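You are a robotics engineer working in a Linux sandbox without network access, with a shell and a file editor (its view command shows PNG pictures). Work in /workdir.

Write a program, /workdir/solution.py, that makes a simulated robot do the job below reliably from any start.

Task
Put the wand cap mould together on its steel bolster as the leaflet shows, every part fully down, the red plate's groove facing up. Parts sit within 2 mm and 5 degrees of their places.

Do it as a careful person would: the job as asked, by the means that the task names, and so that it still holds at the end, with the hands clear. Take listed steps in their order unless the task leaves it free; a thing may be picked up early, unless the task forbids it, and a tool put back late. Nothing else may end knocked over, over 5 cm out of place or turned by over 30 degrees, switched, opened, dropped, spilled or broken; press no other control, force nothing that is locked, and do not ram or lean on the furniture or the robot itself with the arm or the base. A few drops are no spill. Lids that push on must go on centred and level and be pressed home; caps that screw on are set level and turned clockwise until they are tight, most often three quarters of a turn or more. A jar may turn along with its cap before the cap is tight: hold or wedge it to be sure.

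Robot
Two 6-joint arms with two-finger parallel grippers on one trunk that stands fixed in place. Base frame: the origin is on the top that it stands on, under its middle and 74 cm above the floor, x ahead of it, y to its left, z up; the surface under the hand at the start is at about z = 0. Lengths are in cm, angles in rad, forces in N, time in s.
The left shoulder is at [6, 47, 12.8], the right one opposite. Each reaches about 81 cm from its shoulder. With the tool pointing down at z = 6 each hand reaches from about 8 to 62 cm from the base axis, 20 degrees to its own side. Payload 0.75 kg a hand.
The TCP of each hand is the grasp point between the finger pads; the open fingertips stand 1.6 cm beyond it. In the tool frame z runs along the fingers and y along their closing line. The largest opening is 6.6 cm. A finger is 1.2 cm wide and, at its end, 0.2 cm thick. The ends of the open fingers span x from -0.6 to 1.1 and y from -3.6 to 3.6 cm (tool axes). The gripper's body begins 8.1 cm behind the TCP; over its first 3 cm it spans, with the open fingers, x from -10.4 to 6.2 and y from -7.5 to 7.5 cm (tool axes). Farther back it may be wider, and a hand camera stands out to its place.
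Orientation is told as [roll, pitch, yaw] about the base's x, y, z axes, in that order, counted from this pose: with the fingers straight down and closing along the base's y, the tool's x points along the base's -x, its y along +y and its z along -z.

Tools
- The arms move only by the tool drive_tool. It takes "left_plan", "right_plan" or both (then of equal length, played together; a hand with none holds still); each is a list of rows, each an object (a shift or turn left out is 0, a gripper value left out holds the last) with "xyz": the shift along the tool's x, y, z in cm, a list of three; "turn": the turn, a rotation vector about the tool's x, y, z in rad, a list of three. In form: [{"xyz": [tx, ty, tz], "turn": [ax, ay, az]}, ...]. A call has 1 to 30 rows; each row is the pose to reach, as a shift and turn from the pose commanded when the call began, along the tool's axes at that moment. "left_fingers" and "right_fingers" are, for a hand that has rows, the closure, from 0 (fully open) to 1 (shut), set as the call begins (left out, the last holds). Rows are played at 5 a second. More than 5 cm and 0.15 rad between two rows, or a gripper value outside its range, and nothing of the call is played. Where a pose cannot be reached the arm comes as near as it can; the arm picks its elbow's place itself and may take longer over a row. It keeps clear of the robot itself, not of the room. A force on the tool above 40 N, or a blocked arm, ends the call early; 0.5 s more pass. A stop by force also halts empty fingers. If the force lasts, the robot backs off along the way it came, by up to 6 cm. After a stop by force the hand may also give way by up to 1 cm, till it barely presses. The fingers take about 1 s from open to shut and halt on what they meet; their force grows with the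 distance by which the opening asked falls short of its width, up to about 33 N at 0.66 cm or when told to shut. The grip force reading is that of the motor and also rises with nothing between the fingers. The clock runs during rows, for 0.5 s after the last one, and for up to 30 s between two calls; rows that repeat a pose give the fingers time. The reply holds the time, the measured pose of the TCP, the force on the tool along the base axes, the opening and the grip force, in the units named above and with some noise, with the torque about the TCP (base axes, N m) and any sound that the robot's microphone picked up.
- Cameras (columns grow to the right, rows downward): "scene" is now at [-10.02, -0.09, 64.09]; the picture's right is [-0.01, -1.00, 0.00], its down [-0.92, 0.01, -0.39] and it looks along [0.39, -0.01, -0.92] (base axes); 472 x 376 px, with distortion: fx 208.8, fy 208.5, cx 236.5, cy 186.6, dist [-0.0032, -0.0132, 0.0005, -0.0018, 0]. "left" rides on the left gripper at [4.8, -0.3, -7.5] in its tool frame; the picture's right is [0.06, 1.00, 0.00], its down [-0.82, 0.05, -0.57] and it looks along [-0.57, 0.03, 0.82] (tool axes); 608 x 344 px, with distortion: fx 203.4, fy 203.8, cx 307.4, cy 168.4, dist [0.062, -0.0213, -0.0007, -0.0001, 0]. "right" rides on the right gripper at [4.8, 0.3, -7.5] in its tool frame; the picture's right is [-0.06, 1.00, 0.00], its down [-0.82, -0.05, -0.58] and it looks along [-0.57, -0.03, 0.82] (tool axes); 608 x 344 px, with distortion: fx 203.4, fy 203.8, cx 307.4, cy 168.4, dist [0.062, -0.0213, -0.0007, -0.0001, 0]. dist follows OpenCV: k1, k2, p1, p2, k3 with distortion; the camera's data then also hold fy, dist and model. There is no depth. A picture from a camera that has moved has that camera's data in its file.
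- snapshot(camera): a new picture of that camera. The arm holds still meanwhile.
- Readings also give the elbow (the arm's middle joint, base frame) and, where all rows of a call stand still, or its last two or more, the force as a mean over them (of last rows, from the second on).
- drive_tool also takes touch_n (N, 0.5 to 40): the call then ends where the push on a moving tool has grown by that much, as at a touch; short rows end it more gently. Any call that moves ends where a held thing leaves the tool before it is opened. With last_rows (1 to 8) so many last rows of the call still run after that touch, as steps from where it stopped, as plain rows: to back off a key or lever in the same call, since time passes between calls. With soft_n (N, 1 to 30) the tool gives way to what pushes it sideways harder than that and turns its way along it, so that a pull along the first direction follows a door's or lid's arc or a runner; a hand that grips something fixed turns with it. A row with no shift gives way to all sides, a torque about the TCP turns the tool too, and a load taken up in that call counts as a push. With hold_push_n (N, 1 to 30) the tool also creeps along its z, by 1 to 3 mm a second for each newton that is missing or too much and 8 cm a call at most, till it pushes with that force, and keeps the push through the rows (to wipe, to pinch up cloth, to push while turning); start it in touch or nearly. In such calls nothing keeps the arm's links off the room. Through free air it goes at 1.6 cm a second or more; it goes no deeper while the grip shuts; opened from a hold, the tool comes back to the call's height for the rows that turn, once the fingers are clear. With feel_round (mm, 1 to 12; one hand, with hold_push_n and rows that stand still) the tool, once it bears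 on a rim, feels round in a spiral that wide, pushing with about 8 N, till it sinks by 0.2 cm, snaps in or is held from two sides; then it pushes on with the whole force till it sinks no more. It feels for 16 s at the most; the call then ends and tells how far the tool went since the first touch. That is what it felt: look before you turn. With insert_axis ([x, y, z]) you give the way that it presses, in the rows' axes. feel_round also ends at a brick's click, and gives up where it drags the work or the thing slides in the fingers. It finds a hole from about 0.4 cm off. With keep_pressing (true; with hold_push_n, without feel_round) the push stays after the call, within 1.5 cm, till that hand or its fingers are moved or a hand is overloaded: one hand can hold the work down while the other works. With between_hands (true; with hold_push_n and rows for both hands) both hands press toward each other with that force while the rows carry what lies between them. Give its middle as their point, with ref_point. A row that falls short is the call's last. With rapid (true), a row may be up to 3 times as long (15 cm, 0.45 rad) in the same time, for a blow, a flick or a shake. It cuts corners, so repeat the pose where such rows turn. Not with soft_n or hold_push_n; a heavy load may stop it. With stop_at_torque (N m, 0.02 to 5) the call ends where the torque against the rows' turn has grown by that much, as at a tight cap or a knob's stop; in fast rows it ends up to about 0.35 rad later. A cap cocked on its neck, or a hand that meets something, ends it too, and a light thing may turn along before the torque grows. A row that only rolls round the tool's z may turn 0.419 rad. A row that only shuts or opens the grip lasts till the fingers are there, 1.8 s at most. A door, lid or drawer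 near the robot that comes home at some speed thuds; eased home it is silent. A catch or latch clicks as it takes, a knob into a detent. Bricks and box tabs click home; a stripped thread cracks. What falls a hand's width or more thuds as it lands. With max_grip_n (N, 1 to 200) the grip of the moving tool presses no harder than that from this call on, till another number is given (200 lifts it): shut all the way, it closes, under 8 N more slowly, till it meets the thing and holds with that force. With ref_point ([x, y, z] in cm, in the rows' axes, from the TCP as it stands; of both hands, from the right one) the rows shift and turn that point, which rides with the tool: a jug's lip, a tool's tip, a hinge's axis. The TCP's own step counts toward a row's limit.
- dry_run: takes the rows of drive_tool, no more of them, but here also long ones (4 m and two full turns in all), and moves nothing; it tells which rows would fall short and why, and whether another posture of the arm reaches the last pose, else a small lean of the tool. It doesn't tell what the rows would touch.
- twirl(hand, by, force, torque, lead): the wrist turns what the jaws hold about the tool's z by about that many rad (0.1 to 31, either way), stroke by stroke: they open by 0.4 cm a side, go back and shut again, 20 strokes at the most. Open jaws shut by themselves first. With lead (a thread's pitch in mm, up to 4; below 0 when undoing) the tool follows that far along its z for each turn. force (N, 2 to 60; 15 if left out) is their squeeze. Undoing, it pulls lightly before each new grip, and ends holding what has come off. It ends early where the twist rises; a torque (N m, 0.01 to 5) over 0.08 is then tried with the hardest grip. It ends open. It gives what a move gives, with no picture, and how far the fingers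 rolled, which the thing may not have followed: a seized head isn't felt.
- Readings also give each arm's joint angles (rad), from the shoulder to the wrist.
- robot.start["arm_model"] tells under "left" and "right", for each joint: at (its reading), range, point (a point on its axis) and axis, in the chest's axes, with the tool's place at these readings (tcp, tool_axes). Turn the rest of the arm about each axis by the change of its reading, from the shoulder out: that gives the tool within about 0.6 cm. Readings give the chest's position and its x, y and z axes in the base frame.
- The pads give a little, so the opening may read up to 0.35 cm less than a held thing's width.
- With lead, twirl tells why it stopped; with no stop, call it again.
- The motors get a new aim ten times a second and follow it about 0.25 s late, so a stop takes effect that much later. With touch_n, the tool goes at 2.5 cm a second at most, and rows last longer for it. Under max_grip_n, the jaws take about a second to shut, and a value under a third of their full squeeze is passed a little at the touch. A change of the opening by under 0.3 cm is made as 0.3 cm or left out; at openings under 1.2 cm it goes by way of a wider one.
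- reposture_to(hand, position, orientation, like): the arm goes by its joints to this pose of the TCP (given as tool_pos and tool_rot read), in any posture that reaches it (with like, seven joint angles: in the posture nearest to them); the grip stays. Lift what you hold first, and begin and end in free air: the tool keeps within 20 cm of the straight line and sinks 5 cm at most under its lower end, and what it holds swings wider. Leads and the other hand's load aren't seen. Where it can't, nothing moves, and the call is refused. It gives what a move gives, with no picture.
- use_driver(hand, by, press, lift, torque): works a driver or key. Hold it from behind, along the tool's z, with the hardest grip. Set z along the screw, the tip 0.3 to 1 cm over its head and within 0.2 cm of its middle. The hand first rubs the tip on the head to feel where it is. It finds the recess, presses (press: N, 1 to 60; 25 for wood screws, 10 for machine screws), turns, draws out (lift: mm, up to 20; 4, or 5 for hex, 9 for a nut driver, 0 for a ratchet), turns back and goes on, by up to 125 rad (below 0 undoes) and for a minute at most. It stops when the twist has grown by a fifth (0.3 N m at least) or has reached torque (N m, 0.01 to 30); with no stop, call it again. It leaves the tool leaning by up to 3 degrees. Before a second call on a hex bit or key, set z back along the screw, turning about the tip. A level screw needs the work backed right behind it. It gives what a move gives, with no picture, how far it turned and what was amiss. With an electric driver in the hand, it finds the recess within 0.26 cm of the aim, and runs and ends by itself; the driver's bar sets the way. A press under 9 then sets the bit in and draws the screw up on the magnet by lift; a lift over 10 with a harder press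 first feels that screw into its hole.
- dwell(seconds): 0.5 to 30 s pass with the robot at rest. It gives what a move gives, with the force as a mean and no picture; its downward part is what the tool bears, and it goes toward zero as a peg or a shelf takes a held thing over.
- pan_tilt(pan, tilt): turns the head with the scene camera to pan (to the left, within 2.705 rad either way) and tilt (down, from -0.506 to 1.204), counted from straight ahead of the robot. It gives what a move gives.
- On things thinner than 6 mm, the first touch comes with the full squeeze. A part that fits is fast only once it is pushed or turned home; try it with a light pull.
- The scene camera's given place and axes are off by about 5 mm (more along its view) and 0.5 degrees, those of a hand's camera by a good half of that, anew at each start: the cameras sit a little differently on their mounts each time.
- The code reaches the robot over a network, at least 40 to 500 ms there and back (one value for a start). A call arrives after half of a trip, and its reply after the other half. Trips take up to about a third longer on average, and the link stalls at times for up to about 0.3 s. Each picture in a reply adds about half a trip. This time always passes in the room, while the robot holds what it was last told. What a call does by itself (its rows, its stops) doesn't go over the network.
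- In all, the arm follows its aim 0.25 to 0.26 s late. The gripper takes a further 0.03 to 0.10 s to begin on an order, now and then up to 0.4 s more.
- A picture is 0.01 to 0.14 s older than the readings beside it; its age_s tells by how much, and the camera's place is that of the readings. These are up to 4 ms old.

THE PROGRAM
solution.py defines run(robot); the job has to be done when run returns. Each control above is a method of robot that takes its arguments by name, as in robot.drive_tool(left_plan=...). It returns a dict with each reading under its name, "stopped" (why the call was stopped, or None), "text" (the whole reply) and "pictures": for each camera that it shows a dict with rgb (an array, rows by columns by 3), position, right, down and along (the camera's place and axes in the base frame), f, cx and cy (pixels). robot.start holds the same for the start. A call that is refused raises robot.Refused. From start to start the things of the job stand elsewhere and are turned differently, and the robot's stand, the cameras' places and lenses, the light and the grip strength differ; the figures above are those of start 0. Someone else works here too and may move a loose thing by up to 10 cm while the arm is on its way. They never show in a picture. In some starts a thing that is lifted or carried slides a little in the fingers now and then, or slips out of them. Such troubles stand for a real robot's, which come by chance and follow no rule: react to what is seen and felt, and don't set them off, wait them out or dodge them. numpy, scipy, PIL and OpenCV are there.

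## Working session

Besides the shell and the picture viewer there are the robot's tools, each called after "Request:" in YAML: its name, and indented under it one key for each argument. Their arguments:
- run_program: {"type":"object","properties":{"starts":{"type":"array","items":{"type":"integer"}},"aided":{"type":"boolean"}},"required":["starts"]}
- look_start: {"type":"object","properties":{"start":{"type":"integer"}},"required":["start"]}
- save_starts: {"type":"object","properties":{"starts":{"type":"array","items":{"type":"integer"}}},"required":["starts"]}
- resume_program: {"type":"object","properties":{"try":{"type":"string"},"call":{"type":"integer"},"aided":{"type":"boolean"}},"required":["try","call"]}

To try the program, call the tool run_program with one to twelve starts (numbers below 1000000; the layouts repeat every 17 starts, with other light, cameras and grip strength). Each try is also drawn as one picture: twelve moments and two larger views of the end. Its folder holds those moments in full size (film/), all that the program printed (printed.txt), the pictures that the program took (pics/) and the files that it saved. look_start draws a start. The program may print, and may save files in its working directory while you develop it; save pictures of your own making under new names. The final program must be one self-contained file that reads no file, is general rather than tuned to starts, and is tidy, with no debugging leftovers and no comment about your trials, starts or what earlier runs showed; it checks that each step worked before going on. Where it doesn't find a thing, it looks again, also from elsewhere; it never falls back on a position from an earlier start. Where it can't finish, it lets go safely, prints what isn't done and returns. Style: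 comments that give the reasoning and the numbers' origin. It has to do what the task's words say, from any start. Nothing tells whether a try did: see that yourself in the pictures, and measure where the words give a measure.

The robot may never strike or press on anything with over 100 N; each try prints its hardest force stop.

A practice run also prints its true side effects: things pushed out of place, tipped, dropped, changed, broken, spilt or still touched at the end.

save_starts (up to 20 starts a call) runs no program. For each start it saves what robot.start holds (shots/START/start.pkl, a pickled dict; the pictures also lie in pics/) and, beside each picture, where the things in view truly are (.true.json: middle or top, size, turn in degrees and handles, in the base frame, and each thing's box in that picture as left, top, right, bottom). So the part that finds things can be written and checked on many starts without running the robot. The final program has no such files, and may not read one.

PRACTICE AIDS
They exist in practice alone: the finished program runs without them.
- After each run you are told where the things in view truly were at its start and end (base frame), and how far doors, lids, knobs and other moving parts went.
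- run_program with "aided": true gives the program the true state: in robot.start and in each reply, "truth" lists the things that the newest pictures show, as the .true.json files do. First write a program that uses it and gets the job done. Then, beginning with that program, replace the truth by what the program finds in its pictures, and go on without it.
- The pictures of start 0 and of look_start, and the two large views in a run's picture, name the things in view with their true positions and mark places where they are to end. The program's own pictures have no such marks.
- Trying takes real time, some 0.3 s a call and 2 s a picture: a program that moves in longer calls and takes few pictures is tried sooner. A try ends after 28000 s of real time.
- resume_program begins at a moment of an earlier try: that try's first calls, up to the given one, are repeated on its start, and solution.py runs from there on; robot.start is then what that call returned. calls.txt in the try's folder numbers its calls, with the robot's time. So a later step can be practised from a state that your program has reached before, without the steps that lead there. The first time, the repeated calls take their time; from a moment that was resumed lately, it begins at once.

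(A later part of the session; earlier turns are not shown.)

```bash
cd /workdir && cat src/p7_job.py | head -420
```

```text
# ----------------------------------------------------------------------------------------------
# The job
# ----------------------------------------------------------------------------------------------

TRIES = 10          # for each step of the leaflet
CENTRED = 0.11      # the task allows 0.2, and the parts that a plate guides have 0.07 of play in it


class Seat:
    """Where a part belongs on the bolster, and the heights of the rims that it must pass."""

    def __init__(self, shape, x, z, gates):
        self.shape, self.place = shape, shift(x, 0, z)
        self.thing, self.astray = None, 0.0     # the part, once it is home, and how far off it was measured
        self.gates = [gate - z for gate in gates]
        self.rise = self.gates[0] + 1.8         # the part takes its last look from this far above
        self.wide = shape.width > 4             # the plates and the ring, in which the play of others adds up

    def is_home(self, sits):
        """A picture tells the height to about 3 mm.  A part that is caught rests on a rim 1.2 cm
        or more above its seat, or is cocked by more than its play of about a millimetre allows."""
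        return length(sits[:2, 3]) < 0.35 and abs(sits[2, 3]) < 0.45 and tilt_of(sits) < (4.5 if self.shape.round else 2.5) * DEG

    def is_entered(self, sits):
        """Whether it has passed the last rim, so that a push takes it home."""
        return self.shape is BUSH or sits[2, 3] < self.gates[-1] - 0.6 and length(sits[:2, 3]) < 0.35 and tilt_of(sits) < 8 * DEG


def leaflet():
    """The steps in the leaflet's order.  The bolster's holes go down to 0.8, so the pillars
    end at 7.8 and the pins at 5.3; the plates' tops follow from their thicknesses."""
    return ([Seat(PILLAR, x, 0.8, [2.4]) for x in POSTS] + [Seat(PIN, x, 0.8, [2.4]) for x in CORES]
            + [Seat(GOLD, 0, 2.4, [7.8, 5.3]), Seat(SILVER, 0, 3.4, [7.8, 5.3])]
            + [Seat(BUSH, x, 3.4, [7.8, 5.6]) for x in POSTS]
            + [Seat(RED, 0, 5.6, [7.8]), Seat(BLUE, 0, 6.6, [7.8]), Seat(SPRUE, 0, 6.7, [8.0]), Seat(RING, 0, 8.0, [9.5])])


def shows_groove(view, pose):
    """Whether the red plate's top has the runner, a dark line along its middle."""
    def brightness(y):
        points = moved(pose, line((-3.5, y, RED.height), (3.5, y, RED.height))[:, :3])
        return view.sample(view.log, view.pixels(points[view.visible(points, ())])[None])[0, :, 0].mean()

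    return min(brightness(y) for y in np.arange(-0.3, 0.31, 0.05)) < min(brightness(-0.8), brightness(0.8)) - 0.08


class Job(Finder):
    def __init__(self, robot):
        super().__init__(robot)
        self.seats = leaflet()

    def place_of(self, seat):
        return self.bolster.pose @ seat.place

    def filled(self):
        return [seat for seat in self.seats if seat.thing]

    def loose(self, shape):
        placed = [seat.thing for seat in self.seats]
        return [thing for thing in self.things if thing.shape is shape and thing not in placed]

    # Watching the mould

    def landmarks(self, view, carried):
        """The parts of the mould by which to find it in this view, and what may hide them.  The
        plates hide most of the bolster, so the topmost one is fitted with it.  The top plate has
        2 mm of play, and the last parts sit on it: for them it counts alone."""
        seats = [seat for seat in self.filled() if not seat.shape.round][-1:]
        seats = [seat for seat in seats if len(view.edges(seat.shape, seat.thing.pose, self.bodies(seat.thing) + carried)) > 25]
        placed = [(seat.shape, seat.place) for seat in seats]
        if not seats or seats[0].shape is not BLUE:
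            placed.append((BOLSTER, np.eye(4)))
        return Stack(placed), self.bodies(self.bolster, *(seat.thing for seat in seats)) + carried

    def see_mould(self, view, carried=()):
        """The mould's pose as this very picture has it, whatever error the calibration has left;
        None if it is plainly not there."""
        (stack, others), expected = self.landmarks(view, list(carried)), self.bolster.pose
        found = fit([view], stack, expected, spread([0.15, 0.15, 0.15, 0.005, 0.005, 0.006]), others)
        # It may have been nudged, or moved; only a clearly better match of many edges is believed.
        for play, reach, angles in (0.5, 12, [0]), (2, 45, range(-12, 13, 3)):
            if found.support < 0.65 and found.count > 80:
                wide = search(view, stack, expected, spread([play, play, 0.1, 0.005, 0.005, 0.05 * play]), others,
                              reach, [turn('z', angle * DEG) for angle in angles])
                found = wide if wide.support > max(0.7, found.support + 0.2) and wide.count > 80 else found
        miss = step_of(inverse(expected) @ found.pose)
        note('fit', 'mould', 'bolster', found.pose, found.support, miss, found.count)
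        if found.support < 0.55:
            return None if found.support < 0.4 and found.count > 80 else expected
        if found.count > 80 and (length(miss[:2]) > 0.5 or abs(miss[5]) > 1.5 * DEG):
            self.move_mould(found.pose)
        return found.pose

    def move_mould(self, pose):
        self.bolster.pose = lying_at(*pose[:2, 3], 0, yaw_of(pose))
        self.calibration.forget(self.bolster)
        for seat in self.filled():
            self.calibration.forget(seat.thing)
            seat.thing.pose = self.place_of(seat)

    def find_mould(self):
        """Looks for the mould with the scene camera, by its topmost slab."""
        shape, place = ([(BOLSTER, np.eye(4))] + [(seat.shape, seat.place) for seat in self.filled() if not seat.shape.round])[-1]
        mould, known = [self.bolster] + [seat.thing for seat in self.filled()], self.things
        self.park()
        self.things = [thing for thing in known if thing not in mould]
        self.scan_table([shape], [place[2, 3]])
        found, self.things, self.bolster.sure = [thing.pose for thing in self.things if thing not in known], known, True
        # That camera is good to 2 cm.  The mould looks the same when turned by half a turn.
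        if found and length((found[0] - self.bolster.pose)[:2, 3]) > 2:
            self.move_mould(max((found[0], found[0] @ turn('z', math.pi)), key=lambda T: T[:3, 0] @ self.bolster.pose[:3, 0]))

    def see_seat(self, views, seat, thing):
        """How the part sits at its seat, as its pose there; None if it is not to be seen."""
        shape, goal = seat.shape, self.place_of(seat)
        # The plate in which a bush lies flush must not be taken to hide it.
        others = [(solid, shift(z=-0.2) @ pose) for solid, pose in self.bodies(thing)]
        likenesses = [view.likeness(shape.tone) for view in views]

        def colour(pose):
            face = moved(pose, shape.face)
            seen = np.concatenate([view.sample(likeness, view.pixels(face)[None])[0, view.visible(face, others)]
                                   for view, likeness in zip(views, likenesses)])
            return seen.mean() if len(seen) else 0.0

        if shape is BUSH:       # sunk in, it has no edges of its own: what counts is how high its brass reaches
            heights = np.arange(0, seat.gates[-1] + 0.4, 0.3)
            colours = np.array([colour(goal @ shift(z=z)) for z in heights])
            note('fit', 'seat', shape.name, goal, colours.max(), np.zeros(6), colours)
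            return shift(z=heights[colours > 0.7 * colours.max()].max()) if colours.max() > 0.1 else None
        # One picture cannot tell a shift from a rise, so it is only asked about the seat's own axis.
        play, lean, reaches = (0.1, 0.05, (4, 3, 2, 1.5)) if len(views) == 1 else (0.5, 0.3, (8, 5, 3, 2, 1.5))
        leans = [np.eye(4)] + [turn(axis, angle * DEG) for axis in ('xy' if shape is RING else 'y' * (not shape.round))
                               for angle in ((-16, 16) if shape.round else (-4, 4))]
        fits = [fit(views, shape, goal, spread([play, play, 2, lean, lean, 0.2 * play]), others, reaches, goal @ shift(z=z) @ start)
                for z in np.arange(0, seat.gates[0] + 0.7, 0.4) for start in leans]
        found = max(fits, key=lambda f: f.support * min(1, f.count / 30))
        note('fit', 'seat', shape.name, found.pose, found.support, step_of(inverse(goal) @ found.pose), colour(found.pose))
        return inverse(goal) @ found.pose if found.support > 0.55 and found.count > 20 and colour(found.pose) > 0.03 else None

    def offset(self, views, seat, thing):
        """How far a seated part lies off its place, to about 0.3 mm, as its pose there.  The errors
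        of the cameras are solved for along with it; for the ring, the top plate helps to show them."""
        parts = [(thing, seat.place), (self.bolster, np.eye(4))] + [(s.thing, s.place) for s in self.filled() if s.shape is BLUE]
        play, errors = np.array([0.3, 0.3, 0.03]), [0.2] * 3 + [0.005] * 3
        H = np.diag(np.concatenate([errors] * len(views) + [play * (0.001 if part is self.bolster else 1) for part, _ in parts]) ** -2)
        g, first = np.zeros(len(H)), 6 * len(views)
        for (k, view), (n, (part, place)) in itertools.product(enumerate(views), enumerate(parts)):
            found = fit([view], Stack([(part.shape, place)]), self.bolster.pose, spread(errors), self.bodies(part))
            J = np.eye(6, len(H), 6 * k)
            J[[0, 1, 5], first + 3 * n + np.arange(3)] = 1
            H += J.T @ found.information @ J
            g += J.T @ (found.information + spread(errors)) @ step_of(inverse(self.bolster.pose) @ found.pose)
        x, y, yaw = np.linalg.solve(H, g)[first:first + 3]
        note('offset', seat.shape.name, np.linalg.solve(H, g)[first:].reshape(-1, 3)[[0, -1], :2].ravel(), np.sqrt(np.diag(np.linalg.inv(H)))[first:first + 2])
        return lying_at(x, y, 0, yaw)

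    def inspect(self, arm, seat, thing):
        """Looks at the seat, from up to three sides if the part does not seem to be home, and
        returns how the part sits there, or None.  Wide parts are measured from both ends."""
        top, views = moved(self.place_of(seat), (0, 0, seat.shape.height)), []
        across = self.bolster.pose[:2, 1] * -np.sign(self.bolster.pose[0, 1])
        along = across[::-1] * (arm.mirror, -arm.mirror)
        around = np.vstack([moved(self.bolster.pose, BOLSTER.outer)] + [top] * 12)
        for bearing in (along, -along, across) if seat.wide else (across, -across, along):
            self.travel(arm, self.vantage(arm, top, 19 if seat.wide else 14, 33 * DEG, bearing, around))
            view = arm.look()
            mould = self.see_mould(view)
            if mould is None:
                continue
            view.shift_by(self.bolster.pose @ inverse(mould))
            views.append(view)
            sits = self.see_seat(views, seat, thing)
            if sits is not None and seat.is_home(sits) and len(views) > seat.wide:
                return self.offset(views, seat, thing) if seat.wide else sits
        if not views:
            self.bolster.sure = False
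            raise Trouble('the mould is not where it was')
        return sits

    def check(self, seat):
        """Sees whether a part that was last known to be at the seat is home, and presses it down or
        centres it if need be.  Else the part is noted as it stands, or as missing."""
        near = [thing for thing in self.loose(seat.shape) if length((thing.pose - self.place_of(seat))[:2, 3]) < 3]
        if not near and seat.shape in self.missing() and self.last_seen is not None:
            if length((self.last_seen - self.place_of(seat)[:3, 3])[:2]) < 3:       # it may have fallen in
                near, self.last_seen = [Thing(seat.shape, self.place_of(seat))], None
                self.things += near
        if not near:
            return
        thing = near[0]
        for spare in (3, 2, 1, 0):
            sits = self.inspect(max(self.arms, key=self.in_the_way), seat, thing)
            if sits is None:
                return self.lose(thing)
            thing.pose, seat.astray = self.place_of(seat) @ sits, length(sits[:2, 3]) * seat.wide
            if seat.is_home(sits) and (seat.astray < CENTRED or not spare):
                seat.thing, thing.pose = thing, self.place_of(seat)
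                return
            if seat.is_home(sits):
                self.centre(seat, thing)
            elif spare and seat.is_entered(sits):
                self.press(max(self.arms, key=self.in_the_way), seat, thing)
            else:
                return

    # Picking up

    def grasp(self, thing, goal, rise, higher=0.0):
        """Grips the thing so that it can be put at the goal, and returns the arm that holds it."""
        shape = thing.shape
        for _ in range(4):
            plan = self.transfer(thing, goal, rise)
            if plan is None:
                raise Trouble(f'no grip takes the {shape.name} where it has to go')
            arm, hold, planned = plan[0], plan[1] @ shift(z=-higher), thing.pose
            note('plan', shape.name, arm.side, planned, hold)
            self.travel(arm, shift(z=HOVER) @ planned @ hold)
            view = self.relocate(arm, thing)
            # A round part's turn about its own axis means nothing.
            change = step_of(inverse(planned) @ thing.pose)
            if length(change * (1, 1, 1, 8, 8, 8 * (not shape.round))) < 0.7:
                break
        if shape is RED and not shows_groove(view, thing.pose):
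            raise Trouble('the red plate shows no groove on top')
        arm.set_fingers(opening_for(shape))
        self.reach_down(arm, thing.pose @ hold)
        before = thing.pose
        self.relocate(arm, thing)
        if tilt_of(inverse(before) @ thing.pose) > 20 * DEG:
            raise Trouble(f'the {shape.name} does not lie as it seemed to')
        if length((thing.pose - before)[:2, 3]) > 0.15:
            arm.move(shift(z=0.8) @ arm.tool(), 0.4)
            self.reach_down(arm, thing.pose @ hold)
        arm.set_fingers(0)
        note('shut', shape.name, arm.opening)
        if abs(arm.opening + 0.1 - shape.width) > 0.3:
            arm.set_fingers(opening_for(shape))
            self.lose(thing)
            raise Trouble(f'the fingers did not close on the {shape.name}')
        arm.take(thing)
        return arm

    def pick(self, thing, goal, rise):
        arm = self.grasp(thing, goal, rise)
        arm.load = thing.shape.mass
        arm.move(shift(z=3.5) @ arm.tool(), 0.5, free=False)
        if not arm.holds():
            raise Trouble(f'the {thing.shape.name} has slipped out of the fingers')
        return arm

    def reach_down(self, arm, tool):
        """Brings the open hand down to its grip, in ever shorter steps that keep it in line."""
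        if arm.tool()[2, 3] - tool[2, 3] > 2.8:
            arm.move(shift(z=2.2) @ tool)
        for _ in range(10):
            miss = (arm.tool() - tool)[:3, 3]
            if miss[2] < 0.1 and length(miss[:2]) < 0.08:
                break
            arm.step_down(shift(z=max(0, miss[2] - np.clip(0.5 * miss[2], 0.25, 0.7))) @ tool)
        note('reached', miss)

    # Putting down

    def lower(self, arm, grip, goal, gates, end):
        """Lowers the frame that sits at grip in the tool toward the goal, till it is at most end
        above it or does not get on.  Before each gate it waits till it is in line.  Returns the
        height that is left."""
        waits, stalls, wanted, before, bias, firmness = 0, 0, None, math.inf, np.zeros(2), arm.firmness()
        for _ in range(50):
            miss = (arm.tool() @ grip - goal)[:3, 3]
            height, astray = miss[2], length(miss[:2])
            behind = 0 if wanted is None else height - wanted
            stalls, before = (stalls + 1) * (behind > 0.2 and height > before - 0.05), height
            note('lower', miss, behind)
            # 8 N beyond the part's weight slide it down a chamfer, but seldom swing it in the fingers.
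            if height < end or behind > max(0.2, (8 + 10 * arm.load) / firmness):
                break
            gap = min([height - gate for gate in gates if height > gate - 0.4], default=height - end + 0.5)
            step = np.clip(0.5 * (gap - 0.2), min(0.3, 7 / firmness), 0.9)
            if 0.05 < gap < 0.55 and astray > 0.08 and waits < 4:
                step, waits = 0.04, waits + 1
            free = height - step > max(gates) - 0.1 and stalls < 2
            if not free:
                bias = np.clip(bias - 0.4 * miss[:2], -0.25, 0.25)
            wanted = height - step if free or wanted is None else min(height, wanted) - step
            arm.step_down(shift(*bias, wanted) @ goal @ inverse(grip), free)
        return height

    def let_go(self, arm, pose):
        """Opens the fingers and lifts them off the thing, which is then taken to be at pose."""
        thing, tool = arm.held, arm.tool()
        arm.held, arm.grip, arm.load, thing.pose = None, None, 0.0, pose
        arm.follow([arm.q + (0, 0.001, 0, 0, 0, 0)], free=False)        # takes the push off
        arm.set_fingers(min(OPEN, thing.shape.width + 0.9))
        self.lift_clear(arm, tool)

    def lift_clear(self, arm, tool):
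        """Lifts the hand straight up from the given pose, with what it holds, above all that stands
        near it.  Only there does an empty hand open wide."""
        low = moved(tool, PINCH) if arm.held is None else (tool @ arm.grip)[:3, 3]
        bodies = [moved(pose, solid.corners) for solid, pose in self.bodies()]
        top = max([P[:, 2].max() for P in bodies if length(P.mean(0)[:2] - low[:2]) < 8], default=0)
        if low[2] < top + 2.5:
            arm.move(shift(z=max(3.0, top + 2.5 - low[2])) @ tool, 0.6, free=arm.held is None)
        if arm.held is None and arm.opening < OPEN - 0.1:
            arm.set_fingers(OPEN)

    def lookout(self, arm, hover):
        """A tool pose beside the hover over a seat.  From there the camera sees a held plate beside
        the mould, and a small part against the bare mat, where no hole can be taken for it."""
        options, bodies = [], self.bodies() + self.screens + ROBOT
        for along, across in itertools.product((0, -5, 5), (-10.5, -8, 8, 10.5)):
            tool = shift(*self.bolster.pose[:3, :3] @ (along, across, 0.7)) @ hover
            q = arm.angles_for(tool)
            if leeway(q) > 0.02 and clearance(self.hand_points(arm, q, arm.opening, arm.grip, arm.held.shape), bodies) > 1.5:
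                view, carried = arm.preview(q), arm.carried(q)
                stack, others = self.landmarks(view, carried)
                clutter = view.silhouette(bodies)[view.silhouette(carried)].mean()
                shown = min(150, len(view.edges(stack, self.bolster.pose, others)))
                way = math.hypot(along, across) + 0.3 * length((tool - arm.tool())[:2, 3])
                options.append((0.04 * way + (4 * clutter - shown / 400 if arm.held.shape.round else clutter - shown / 50), tool))
        return min(options, key=lambda option: option[0])[1] if options else hover

    def aim_at(self, arm, view):
        """The mould's pose in a picture that is taken past the held part."""
        mould = self.see_mould(view, arm.carried())
        if mould is None:
            self.bolster.sure = False
            raise Trouble('the mould is not where it was')
        return mould

    def insert(self, arm, seat):
        """Brings the held part over its seat and lowers it in.  After two misses it tries beside."""
        shape, thing, gates, up = seat.shape, arm.held, seat.gates, shift(z=seat.rise)
        for offset in [(0, 0), (0, 0), (0.13, 0), (-0.13, 0), (0, 0.13), (0, -0.13)]:
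            put = self.puts(arm, thing, arm.grip, self.place_of(seat), seat.rise, 0.0)
            if put is None:
                break
            place = inverse(self.bolster.pose) @ put[1]
            self.travel(arm, self.lookout(arm, up @ put[1] @ inverse(arm.grip)))
            view = arm.look()
            arm.grip = self.see_grip(arm, view)
            mould = self.aim_at(arm, view)
            self.travel(arm, up @ mould @ place @ inverse(arm.grip))
            if shape.round:         # unlike a plate, it leaves the mould in sight from here
                mould = self.aim_at(arm, arm.look())
            goal = shift(*offset) @ mould @ place
            tips = moved(goal @ inverse(arm.grip), FINGER_TIP[:2])[:, 2].min()
            end = max(0.1, goal[2, 3] + shape.sunk + 0.3 - tips)
            height = self.lower(arm, arm.grip, goal, gates, end)
            # The hand also gets down if a caught part swings away in the fingers.
            sits = inverse(goal) @ arm.tool() @ self.see_grip(arm, arm.look())
            note('lowered', shape.name, height, end, gates, sits)
            if height < max(gates[-1] - 0.9, end + 0.3) and tilt_of(sits) < (7 if seat.wide else 15) * DEG:
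                self.let_go(arm, self.place_of(seat))
                if shape is BUSH:       # it is too light to settle by itself between pillar and plate
                    self.press(arm, seat, thing)
                return
            arm.move(up @ goal @ inverse(arm.grip), 0.5, free=False)
        self.set_aside(arm)
        raise Trouble(f'the {shape.name} did not go in, and was put down to be gripped anew')

    def press(self, arm, seat, thing):
        """Presses the part home with the fingertips: astride the pillar on a bush, astride the
        middle on the ring or on a plate's higher end, and shut on the top of the others."""
        shape, options = seat.shape, []
        opening = 1.4 if shape is BUSH else 3.4 * seat.wide
        x = 0 if shape.round else 5.3 * np.sign((inverse(self.place_of(seat)) @ thing.pose)[2, 0] + 1e-6)
        goal, proud = self.place_of(seat) @ shift(x, 0, shape.height), moved(thing.pose, (x, 0, shape.height))[2]
        for around, lean in itertools.product(range(0, 360, 15 if shape.round else 180), (-4, -14, 8, -25, 20)):
            tips = moved(tool_at(0, 0, 0, 0, lean * DEG), FINGER_TIP[:2])
            corner = np.average(FINGER_TIP[:2], axis=0, weights=np.exp(-tips[:, 2] / 0.1)) * (1, 0, 1)
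            hold = tool_at(0, 0, 0, around * DEG, lean * DEG) @ shift(*-corner)
            cost = self.reach_cost(arm, thing, shift(z=0.4) @ goal @ hold, opening + 0.6, 4.0)
            if cost is not None:
                options.append((cost + abs(lean) / 30 + 0.3 * np.abs(arm.angles_for(goal @ hold) - arm.q).max(), hold))
        if not options:
            raise Trouble(f'the hand cannot get at the {shape.name} to press it')
        hold = min(options, key=lambda option: option[0])[1]
        gate = max(proud, 7.8 * (shape is BUSH)) - goal[2, 3]
        self.travel(arm, shift(z=gate + 2) @ goal @ hold)
        mould = self.see_mould(arm.look())
        goal = goal if mould is None else mould @ inverse(self.bolster.pose) @ goal
        arm.set_fingers(opening)
        height = self.lower(arm, inverse(hold), goal, [gate], -0.6)
        note('pressed', shape.name, height, arm.opening)
        thing.pose = self.place_of(seat)
        self.lift_clear(arm, goal @ hold)

    def centre(self, seat, thing):
        """Grips a part that lies at the edge of its play, high enough to miss the plate below, and
        slides it to the middle.  The joints yield to its friction, so the command runs ahead."""
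        back = (self.place_of(seat) - thing.pose)[:2, 3]
        arm = self.grasp(thing, self.place_of(seat), HOVER, 0.25)
        try:
            arm.grip = self.see_grip(arm, arm.look())
            goal, tool, lead = thing.pose[:2, 3] + back, arm.tool(), np.zeros(2)
            for _ in range(12):
                miss = goal - (arm.tool() @ arm.grip)[:2, 3]
                note('slide', miss, lead, (arm.tool() - tool)[2, 3])
                if length(miss) < 0.025 or length(lead) > 0.8:
                    break
                lead = lead + 0.7 * miss
                arm.step_down(shift(*lead) @ tool, free=False)
        finally:
            self.let_go(arm, self.place_of(seat))

    def set_down(self, arm, goal):
        put = self.puts(arm, arm.held, arm.grip, goal, HOVER, 0.0)
        if put is None:
            raise Trouble(f'the {arm.held.shape.name} cannot be set down as it is held')
        self.travel(arm, shift(z=HOVER) @ put[1] @ inverse(arm.grip))
        arm.grip = self.see_grip(arm, arm.look())
        self.lower(arm, arm.grip, put[1], [0.0], -0.4)
        self.let_go(arm, put[1])

    def rests_for(self, thing):
```

```bash
cd /workdir && sed -n 420,540p src/p7_job.py; cat src/p3_arm.py src/p4_world.py
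```

```text
    def rests_for(self, thing):
        """Poses in which the thing can be left on the mat: upright first, then lying."""
        shape, spots = thing.shape, self.free_spots(thing)
        yield from (shift(x, y) for x, y in spots)
        if shape.round and shape is not RING:
            for (x, y), (attitude, foot) in itertools.product(spots[:4], shape.rests[1][::len(shape.rests[1]) // 8]):
                yield shift(x, y) @ attitude

    def set_aside(self, arm):
        """Puts the held thing on a free place of the mat."""
        for goal in self.rests_for(arm.held):
            if self.puts(arm, arm.held, arm.grip, goal, HOVER):
                return self.set_down(arm, goal)
        raise Trouble(f'there is no place to put the {arm.held.shape.name} down')

    def make_handy(self, thing):
        """Moves a part that cannot go straight to its seat: onto its foot if a grip allows that,
        else to a place where it lies so that one does."""
        for goal in self.rests_for(thing):
            if not self.transfer(thing, goal, HOVER):
                continue
            before, thing.pose = thing.pose, goal
            helps = is_level(goal) or self.transfer(thing, shift(*goal[:2, 3]), HOVER)
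            thing.pose = before
            if helps:
                return self.set_down(self.pick(thing, goal, HOVER), goal)
        raise Trouble(f'the {thing.shape.name} cannot be gripped as it lies')

    # The steps

    def fetch(self, seat):
        """Picks up a part for the seat, and returns the arm that holds it."""
        if self.last_seen is not None or not self.loose(seat.shape):
            self.find_missing()
            self.last_seen = None
        if not self.loose(seat.shape):
            raise Trouble(f'no {seat.shape.name} is to be found')
        thing = min(self.loose(seat.shape), key=lambda t: length((t.pose - self.place_of(seat))[:2, 3]))
        for _ in range(2):
            if tilt_of(thing.pose) > 50 * DEG or not self.transfer(thing, self.place_of(seat), seat.rise):
                self.make_handy(thing)
        return self.pick(thing, self.place_of(seat), seat.rise)

    def recover(self):
        """Takes the hands out of a trouble, and finds out what they still hold."""
        for arm in filter(self.in_the_way, self.arms):
            thing = arm.held
            if thing:
                arm.set_fingers(0)
            if thing and not arm.holds():
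                self.let_go(arm, arm.tool() @ arm.grip)
                self.lose(thing)
            else:
                self.lift_clear(arm, arm.tool())
            arm.anchor()
        if not self.bolster.sure:
            self.find_mould()

    def mount(self, seat):
        """Does one step of the leaflet, or checks it anew, and says whether it is done."""
        seat.thing, troubled = None, False
        for spare in range(TRIES, -1, -1):
            try:
                if troubled:
                    self.recover()
                troubled, arm = False, next((arm for arm in self.arms if arm.held), None)
                if arm is None:
                    self.check(seat)
                if seat.thing or not spare:
                    break
                self.insert(arm or self.fetch(seat), seat)
            except (Trouble, self.robot.Refused) as trouble:
                troubled = True
                note('trouble', str(trouble))
                print(f'{seat.shape.name}: {trouble}')
        return seat.thing is not None

    def steps(self):
        """The seats in their order.  A bush may push the plate that it goes into, so that plate
        is checked again before it is covered."""
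        plate = None
        for before, seat in zip([None] + self.seats, self.seats):
            if seat.wide and plate not in (None, before):
                yield plate
            plate = seat if seat.wide else plate
            yield seat

    def finish(self):
        """Leaves nothing in the hands, and takes them clear of the table."""
        self.recover()
        for arm in self.arms:
            if arm.held:
                try:
                    self.set_aside(arm)
                except Trouble:
                    pose = arm.tool() @ arm.grip
                    self.lower(arm, arm.grip, shift(z=-pose[2, 3]) @ pose, [0.0], -0.4)
                    self.let_go(arm, arm.tool() @ arm.grip)
        self.park()

    def run(self):
        try:
            self.survey()
            all(self.mount(seat) for seat in self.steps())
            self.finish()
        except (Trouble, self.robot.Refused) as trouble:
            print(f'Stopped: {trouble}')
        undone = [seat.shape.name + ' (not centred)' * bool(seat.thing) for seat in self.seats if not seat.thing or seat.astray > 0.2]
        print('Not done: ' + ', '.join(undone) if undone else 'The mould is assembled.')


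def run(robot):
    Job(robot).run()
# ----------------------------------------------------------------------------------------------
# The arms
# ----------------------------------------------------------------------------------------------

# Links and joint ranges as in robot.start["arm_model"]: waist, shoulder, elbow, forearm roll,
# wrist pitch, tool roll.  The upper arm is bent by BEND at the elbow.  The ranges leave room
# for the joints' lag and keep away from the stretched elbow and wrist; past a waist angle of
# 1.35, dry_run reports that the arm would meet the robot's body.
UPPER_ARM, FOREARM, HAND, BEND = 30.594, 30.0, 20.0, 0.1974
LOWEST = np.array([-1.3, -1.6, 0.45, -2.4, 0.2, -3.0])
HIGHEST = np.array([1.335, 1.18, 2.95, 2.4, 2.15, 3.0])
DOWN = frame(np.diag([-1.0, 1.0, -1.0]))        # the tool's axes at roll = pitch = yaw = 0

# The joints are springs with friction.  Measured from commands against readings: stiffness in
# N m / rad, half the dead band in rad, and how far the arm's own weight pulls each joint, in rad
# for each kg m that it bears.
STIFFNESS = np.array([100, 115, 200, 33, 67, 60])
DEAD_BAND = np.array([0.003, 0.010, 0.007, 0.003, 0.004, 0.004])
DEAD_BAND_GROWTH = np.array([0, 0.013, 0.002, 0, 0, 0])
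DROOP = np.array([0, 0.032, 0, 0.05, 0.05, 0])
# How far each kind of error may be expected to go: the joints' zeros (rad), the give of shoulder,
# elbow and wrist that the motors do not see (rad / kg m), the arm's foot, and the camera's mount.
ERROR_SIZES = np.array([0.04] * 6 + [0.03, 0.06, 0.2] + [0.3] * 3 + [0.01] * 3 + [0.03] * 3 + [0.004] * 3)


def tool_at(x, y, z, yaw=0.0, lean=0.0):
    """A tool pose; a positive lean puts the wrist toward the hand camera's side."""
    return lying_at(x, y, z, yaw) @ turn('y', -lean) @ DOWN


def leeway(q):
    """How far the joints are from the nearest end of their ranges."""
    return min((q - LOWEST).min(), (HIGHEST - q).min())


def twists_about(T):
    """The six small motions along and about the axes of T, as rows (velocity at the origin, spin)."""
    axes = T[:3, :3].T
    return np.block([[axes, np.zeros((3, 3))], [np.cross(T[:3, 3], axes), axes]])


class Arm:
    """One arm: its kinematics, its calibration, and a driver that makes up for the joints' lag."""

    def __init__(self, robot, side):
        self.robot, self.side = robot, side
        self.mirror = -1 if side == 'left' else 1
        self.shoulder = shift(6, -47 * self.mirror, 12.8)
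        self.errors = np.zeros(len(ERROR_SIZES))
        self.load = 0.0
        self.held, self.grip = None, None       # the thing in the fingers and its pose in the tool frame
        self.read(robot.start)
        self.picture = picture = robot.start['pictures'][side]
        self.told_mount = inverse(self.chain(self.q)[-1]) @ camera_pose(picture)
        self.mount = self.told_mount
        self.find_mount(picture)
        # For each joint: the estimated offset of its command and its dead band, and their covariance.
        self.slack = np.c_[np.zeros(6), DEAD_BAND]
        self.doubt = np.array([np.diag([0.005, 0.002]) ** 2] * 6)
        self.heading = np.zeros(6)
        self.aim = self.q + 0.6 * self.lag(self.q, self.heading)       # friction holds part of the droop

    def find_mount(self, picture):
        """The camera sits some millimetres off its nominal place; the open fingers show by how much."""
        found = search(View(picture, self.told_mount), FingerEdges(), np.eye(4), spread([0.3] * 3 + [0.003] * 3, self.told_mount),
                       (), 22, [shift(z=z) for z in (-0.5, 0, 0.5)])
        self.mount_found = found.support > 0.85
        if self.mount_found:
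            self.mount = inverse(found.pose) @ self.told_mount

    # Kinematics

    def chain(self, q):
        """The frames of the six joints and of the tool, for ideal links."""
        waist = self.shoulder @ turn('z', self.mirror * q[0])
        upper = waist @ turn('y', q[1] + BEND)
        elbow = upper @ shift(z=UPPER_ARM) @ turn('y', q[2] - BEND)
        forearm = elbow @ shift(z=FOREARM) @ turn('z', self.mirror * q[3])
        wrist = forearm @ turn('y', q[4])
        tool = wrist @ shift(z=HAND) @ turn('z', self.mirror * q[5])
        return waist, upper, elbow, forearm, wrist, tool

    def unchain(self, tool):
        """The joint angles that put the ideal tool there, or as near as the stretched arm gets."""
        x, y, z = tool[:3, 3] - tool[:3, 2] * HAND - self.shoulder[:3, 3]
        cosine = (x * x + y * y + z * z - UPPER_ARM ** 2 - FOREARM ** 2) / (2 * UPPER_ARM * FOREARM)
        waist, knee = math.atan2(y, x), math.acos(min(1.0, max(-1.0, cosine)))
        upper = math.atan2(math.hypot(x, y), z) - math.atan2(FOREARM * math.sin(knee), UPPER_ARM + FOREARM * math.cos(knee))
        M = (turn('z', waist) @ turn('y', upper + knee))[:3, :3].T @ tool[:3, :3]
        return np.array([self.mirror * waist, upper - BEND, knee + BEND, self.mirror * math.atan2(M[1, 2], M[0, 2]),
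                         math.acos(min(1.0, max(-1.0, M[2, 2]))), self.mirror * math.atan2(M[2, 1], -M[2, 0])])

    def moments(self, q, load):
        """The kg m that gravity puts on each joint: of the arm's own weight, and of the load."""
        upper, fore = math.sin(q[1] + BEND), math.sin(q[1] + q[2])
        hand = fore * math.cos(q[4]) + math.cos(q[1] + q[2]) * math.sin(q[4]) * math.cos(q[3])
        roll, pitch = fore * math.sin(q[4]) * -math.sin(q[3]), hand
        own = np.array([0, 0.63 * upper + 0.35 * fore + 0.09 * hand, 0.35 * fore + 0.09 * hand, 0.09 * roll, 0.09 * pitch, 0])
        return own, load * np.array([0, 0.31 * upper + 0.3 * fore + 0.21 * hand, 0.3 * fore + 0.21 * hand, 0.21 * roll, 0.21 * pitch, 0])

    def true_angles(self, q, load):
        angles = q + self.errors[:6]
        angles[[1, 2, 4]] += self.errors[6:9] * sum(self.moments(q, load))[[1, 2, 4]]
        return angles

    def foot(self):
        return self.shoulder @ motion(self.errors[9:15]) @ inverse(self.shoulder)

    def tool(self, q=None):
        """Where the tool truly is at these readings."""
        return self.foot() @ self.chain(self.true_angles(self.q if q is None else q, self.load))[-1]

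    def angles_for(self, tool, load=None):
        """The readings at which the tool truly is there."""
        load = self.load if load is None else load
        q = wanted = self.unchain(inverse(self.foot()) @ tool)
        for _ in range(2):
            q = q + wanted - self.true_angles(q, load)
        return q

    def joint_twists(self, frames):
        spins = np.array([T[:3, k] for T, k in zip(frames, (2, 1, 1, 2, 1, 2))])
        spins[[0, 3, 5]] *= self.mirror
        return np.c_[np.cross([T[:3, 3] for T in frames], spins), spins]

    def firmness(self):
        """The N with which a blocked tool presses for each cm that it is commanded further down:
        about 10 over the mould, but 50 near the shoulder.  The 2.2 is from the force readings."""
        frames = self.chain(self.q)
        twists = self.joint_twists(frames)
        levers = (twists[:, :3] + np.cross(twists[:, 3:], frames[-1][:3, 3])) / 100
        return 2.2 * np.linalg.inv(levers.T @ (levers / STIFFNESS[:, None]))[2, 2] / 100

    def camera(self, q, load):
        """Where the camera truly is, and the twist that each of the errors gives it."""
        frames = self.foot() @ self.chain(self.true_angles(q, load))
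        tips = frames[-1] @ shift(z=TIP)
        joints = self.joint_twists(frames)
        give = joints[[1, 2, 4]] * sum(self.moments(q, load))[[1, 2, 4], None]
        pose = tips @ motion(self.errors[15:]) @ shift(z=-TIP) @ self.mount
        return pose, np.vstack([joints, give, twists_about(self.shoulder), twists_about(tips)])

    def look(self):
        picture = self.robot.snapshot(camera=self.side)['pictures'][self.side]
        if not self.mount_found and self.opening > OPEN - 0.05:
            self.find_mount(picture)
        self.q = self.unchain(camera_pose(picture) @ inverse(self.told_mount))
        return self.view_of(picture)

    def view_of(self, picture):
        note('look', self.side, self.q, self.load, self.opening, self.errors.copy(), self.mount)
        return View(picture, self.camera(self.q, self.load)[0], finger_bodies(self.tool(), self.opening))

    def preview(self, q):
        """The view that the hand would have at these readings; only its geometry counts."""
        return View(self.picture, self.camera(q, self.load)[0], finger_bodies(self.tool(q), self.opening))

    # Driving

    def read(self, reply):
        rotation = Rotation.from_euler('xyz', reply[self.side + '_tool_rot']).as_matrix()
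        self.q = self.unchain(frame(rotation, reply[self.side + '_tool_pos']) @ DOWN)
        self.opening, self.posture = reply[self.side + '_gripper_width'], reply[self.side + '_joint angles']

    def lag(self, q, heading):
        """How far the command has to lead each joint at q to move it along its heading."""
        own, load = self.moments(q, self.load)
        band = self.slack[:, 1] + DEAD_BAND_GROWTH * np.abs(own + load)
        return self.slack[:, 0] + heading * band - DROOP * own - 9.8 * load / STIFFNESS

    def plan_of(self, aims):
        back = inverse(self.chain(self.aim)[-1])
        rows, spin = [], np.zeros(3)
        for aim in aims:
            step = step_of(back @ self.chain(aim)[-1])
            # Past half a turn the rotation vector has to grow on rather than flip.
            spin = min(step[3:], step[3:] - 2 * math.pi * unit(step[3:]), key=lambda v: length(v - spin))
            rows.append({'xyz': step[:3].tolist(), 'turn': spin.tolist()})
        return {self.side + '_plan': rows}

    def can_follow(self, path):
        """Asks the robot whether the path keeps clear of its own body and its other arm."""
        path = [path[k] for k in np.unique(np.linspace(0, len(path) - 1, 24).round().astype(int))]
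        reply = self.robot.dry_run(**self.plan_of([q + self.lag(q, 0) for q in path]))
        return not any('fall short' in key for key in reply)

    def send(self, aims, **options):
        """Plays the commanded joint angles as rows, in steps of under 5 cm and 0.15 rad."""
        rows, last = [], self.aim
        for aim in aims:
            step = step_of(inverse(self.chain(last)[-1]) @ self.chain(aim)[-1])
            count = int(max(length(step[:3]) / 4.5, length(step[3:]) / 0.13)) + 1
            rows += list(np.linspace(last, aim, count + 1)[1:])
            last = aim
        for k in range(0, len(rows), 22):       # 22 rows turn by less than half a turn
            reply = self.robot.drive_tool(**self.plan_of(rows[k:k + 22]), **options)
            self.read(reply)
            self.aim = rows[k:k + 22][-1]
            short = [str(reply[key]) for key in reply if 'out of reach' in key]
            if reply['stopped'] or short:
                # The robot has dropped the rest of the rows and commands about where it stands.
                self.aim, self.heading = self.q.copy(), np.zeros(6)
                self.doubt[:, 0, 0] += 0.005 ** 2
                raise Trouble(f"the {self.side} arm was stopped: {reply['stopped'] or short[0]}")

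    def anchor(self):
        """Rows count from the last command, which no reading tells.  Only reposture_to takes an
        absolute pose, so it is used, in free air and on the spot, to make that command known."""
        self.heading, self.slack[:, 0] = np.zeros(6), 0
        self.aim = self.q + self.lag(self.q, self.heading)
        pose = self.chain(self.aim)[-1] @ DOWN
        self.read(self.robot.reposture_to(hand=self.side, position=pose[:3, 3].tolist(), like=list(self.posture),
                                          orientation=Rotation.from_matrix(pose[:3, :3]).as_euler('xyz').tolist()))
        self.doubt = np.array([np.diag([0.003, 0.002]) ** 2] * 6)

    def follow(self, path, free=True):
        """Takes the joints along a path of readings.  A joint that need not move keeps its command,
        so that friction holds it.  In free air, what a joint misses corrects the model of its lag."""
        start, at, aims = self.q, self.q, []
        used = np.zeros(6, bool)
        for goal in path:
            moves = np.abs(goal - at) > 0.0007
            heading = np.where(moves, np.sign(goal - at), self.heading)
            if not aims and (heading != self.heading).any():
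                aims.append(np.where(moves, at + self.lag(at, 0.8 * heading), self.aim))    # takes up the slack
            self.heading, at, used = heading, np.where(moves, goal, at), used | moves
            aims.append(np.where(used, at + self.lag(at, heading), self.aim))
        self.send(aims + aims[-1:])
        note('follow', self.side, start, at, self.q, self.aim, self.heading, self.slack.copy(), self.load, free)
        travel = np.abs(self.q - start)
        for j in np.flatnonzero(used & free):
            miss = at[j] - self.q[j] + 0.001 * self.heading[j] * (travel[j] < 0.0004)
            self.doubt[j] += np.diag([0.0007 ** 2 + min(0.01 * travel.max(), 0.003) ** 2, 0.0002 ** 2])
            H = np.array([1, self.heading[j]])
            gain = self.doubt[j] @ H / (H @ self.doubt[j] @ H + min(0.0015 + 0.02 * travel[j], 0.004) ** 2)
            self.slack[j] += gain * np.clip(miss, -0.015, 0.015)
            self.doubt[j] -= np.outer(gain, H @ self.doubt[j])

    def move(self, tool, pitch=1.0, free=True):
        """Takes the tool straight there, slowing down toward the end."""
        here = self.tool()
        step = step_of(inverse(here) @ tool)
        count = int(max(length(step[:3]) / pitch, length(step[3:]) / 0.05)) + 2
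        shares = np.sin(np.linspace(0, math.pi / 2, count + 1)[1:])
        self.follow([self.angles_for(here @ motion(step * share)) for share in shares], free)

    def step_down(self, tool, free=True):
        """One short step.  The shoulder never goes back: crossing its dead band, which is worth
        2 cm at the tool, would upset the other joints."""
        q = self.angles_for(tool)
        if self.heading[1] > 0 and q[1] - self.q[1] > -0.012:
            q[1] = max(q[1], self.q[1])
        self.follow([q], free)

    def take(self, thing):
        """Notes the thing as held.  The pads have centred it and turned it parallel to themselves."""
        grip = inverse(self.tool()) @ thing.pose
        across = unit(np.array([0, 1, 0]) - grip[1, 2] * grip[:3, 2]) if thing.shape.round else grip[:3, 1] * np.sign(grip[1, 1])
        grip = shift(*PINCH) @ motion(np.r_[0, 0, 0, np.cross(across, (0, 1, 0))]) @ shift(*-PINCH) @ grip
        self.held, self.grip = thing, shift(y=-grip[1, 3]) @ grip

    def carried(self, q=None):
        return [(solid, self.tool(q) @ self.grip) for solid in self.held.shape.solids] if self.held else []

    def holds(self):
        """The pads give, so the opening reads up to 0.35 cm less than the held thing's width."""
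        return self.held is not None and self.opening > self.held.shape.width - 0.45

    def set_fingers(self, opening):
        rows = 3 + round(4 * abs(opening - self.opening) / OPEN)
        self.send([self.aim] * rows, **{self.side + '_fingers': float(np.clip(1 - opening / OPEN, 0, 1))})


# ----------------------------------------------------------------------------------------------
# Calibration
# ----------------------------------------------------------------------------------------------

class Calibration:
    """Finds the arms' errors and the places of the flat things that best explain all sightings."""

    def __init__(self, arms):
        self.arms, self.sightings = list(arms), []
        self.marks = {}         # thing -> the Thing that stands for it where it lay when it was sighted

    def count(self, arm):
        return sum(sighting[0] is arm for sighting in self.sightings)

    def add(self, arm, view, thing, found):
        mark = self.marks.setdefault(thing, Thing(thing.shape, thing.pose))
        # No single picture is trusted beyond 0.3 mm and 0.1 degrees: the model is no better.
        covariance = np.linalg.inv(found.information + 1e-3 * np.eye(6)) + np.diag([0.03] * 3 + [0.002] * 3) ** 2
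        self.sightings.append((arm, arm.q, arm.load, mark, inverse(view.pose) @ found.pose, np.linalg.inv(covariance)))

    def forget(self, thing):
        self.marks.pop(thing, None)

    def solve(self):
        marks = list(dict.fromkeys(sighting[3] for sighting in self.sightings))
        n = len(ERROR_SIZES)
        first = n * len(self.arms)
        for _ in range(3):
            H = np.diag(np.r_[np.tile(ERROR_SIZES, len(self.arms)), np.tile([1.0, 1.0, 0.05], len(marks))] ** -2)
            g = np.r_[np.concatenate([-arm.errors / ERROR_SIZES ** 2 for arm in self.arms]), np.zeros(3 * len(marks))]
            for k, (arm, q, load, mark, seen, weight) in enumerate(self.sightings):
                camera, twists = arm.camera(q, load)
                pose = camera @ seen
                miss = step_of(inverse(pose) @ mark.pose)
                J = np.zeros((6, len(g)))
                a, m = n * self.arms.index(arm), first + 3 * marks.index(mark)
                J[:3, a:a + n] = ((twists[:, :3] + np.cross(twists[:, 3:], pose[:3, 3])) @ pose[:3, :3]).T
                J[3:, a:a + n] = (twists[:, 3:] @ pose[:3, :3]).T
                J[[0, 1, 5], [m, m + 1, m + 2]] = -1
                weight = weight / math.sqrt(1 + miss @ weight @ miss / 12)      # a wrong fit must not rule
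                H += J.T @ weight @ J
                g += J.T @ weight @ miss
            step = np.linalg.solve(H, g)
            for k, arm in enumerate(self.arms):
                arm.errors += step[n * k:n * k + n]
            for mark, (x, y, yaw) in zip(marks, step[first:].reshape(-1, 3)):
                mark.pose = mark.pose @ lying_at(x, y, 0, yaw)
        for thing, mark in self.marks.items():
            thing.pose = mark.pose
```

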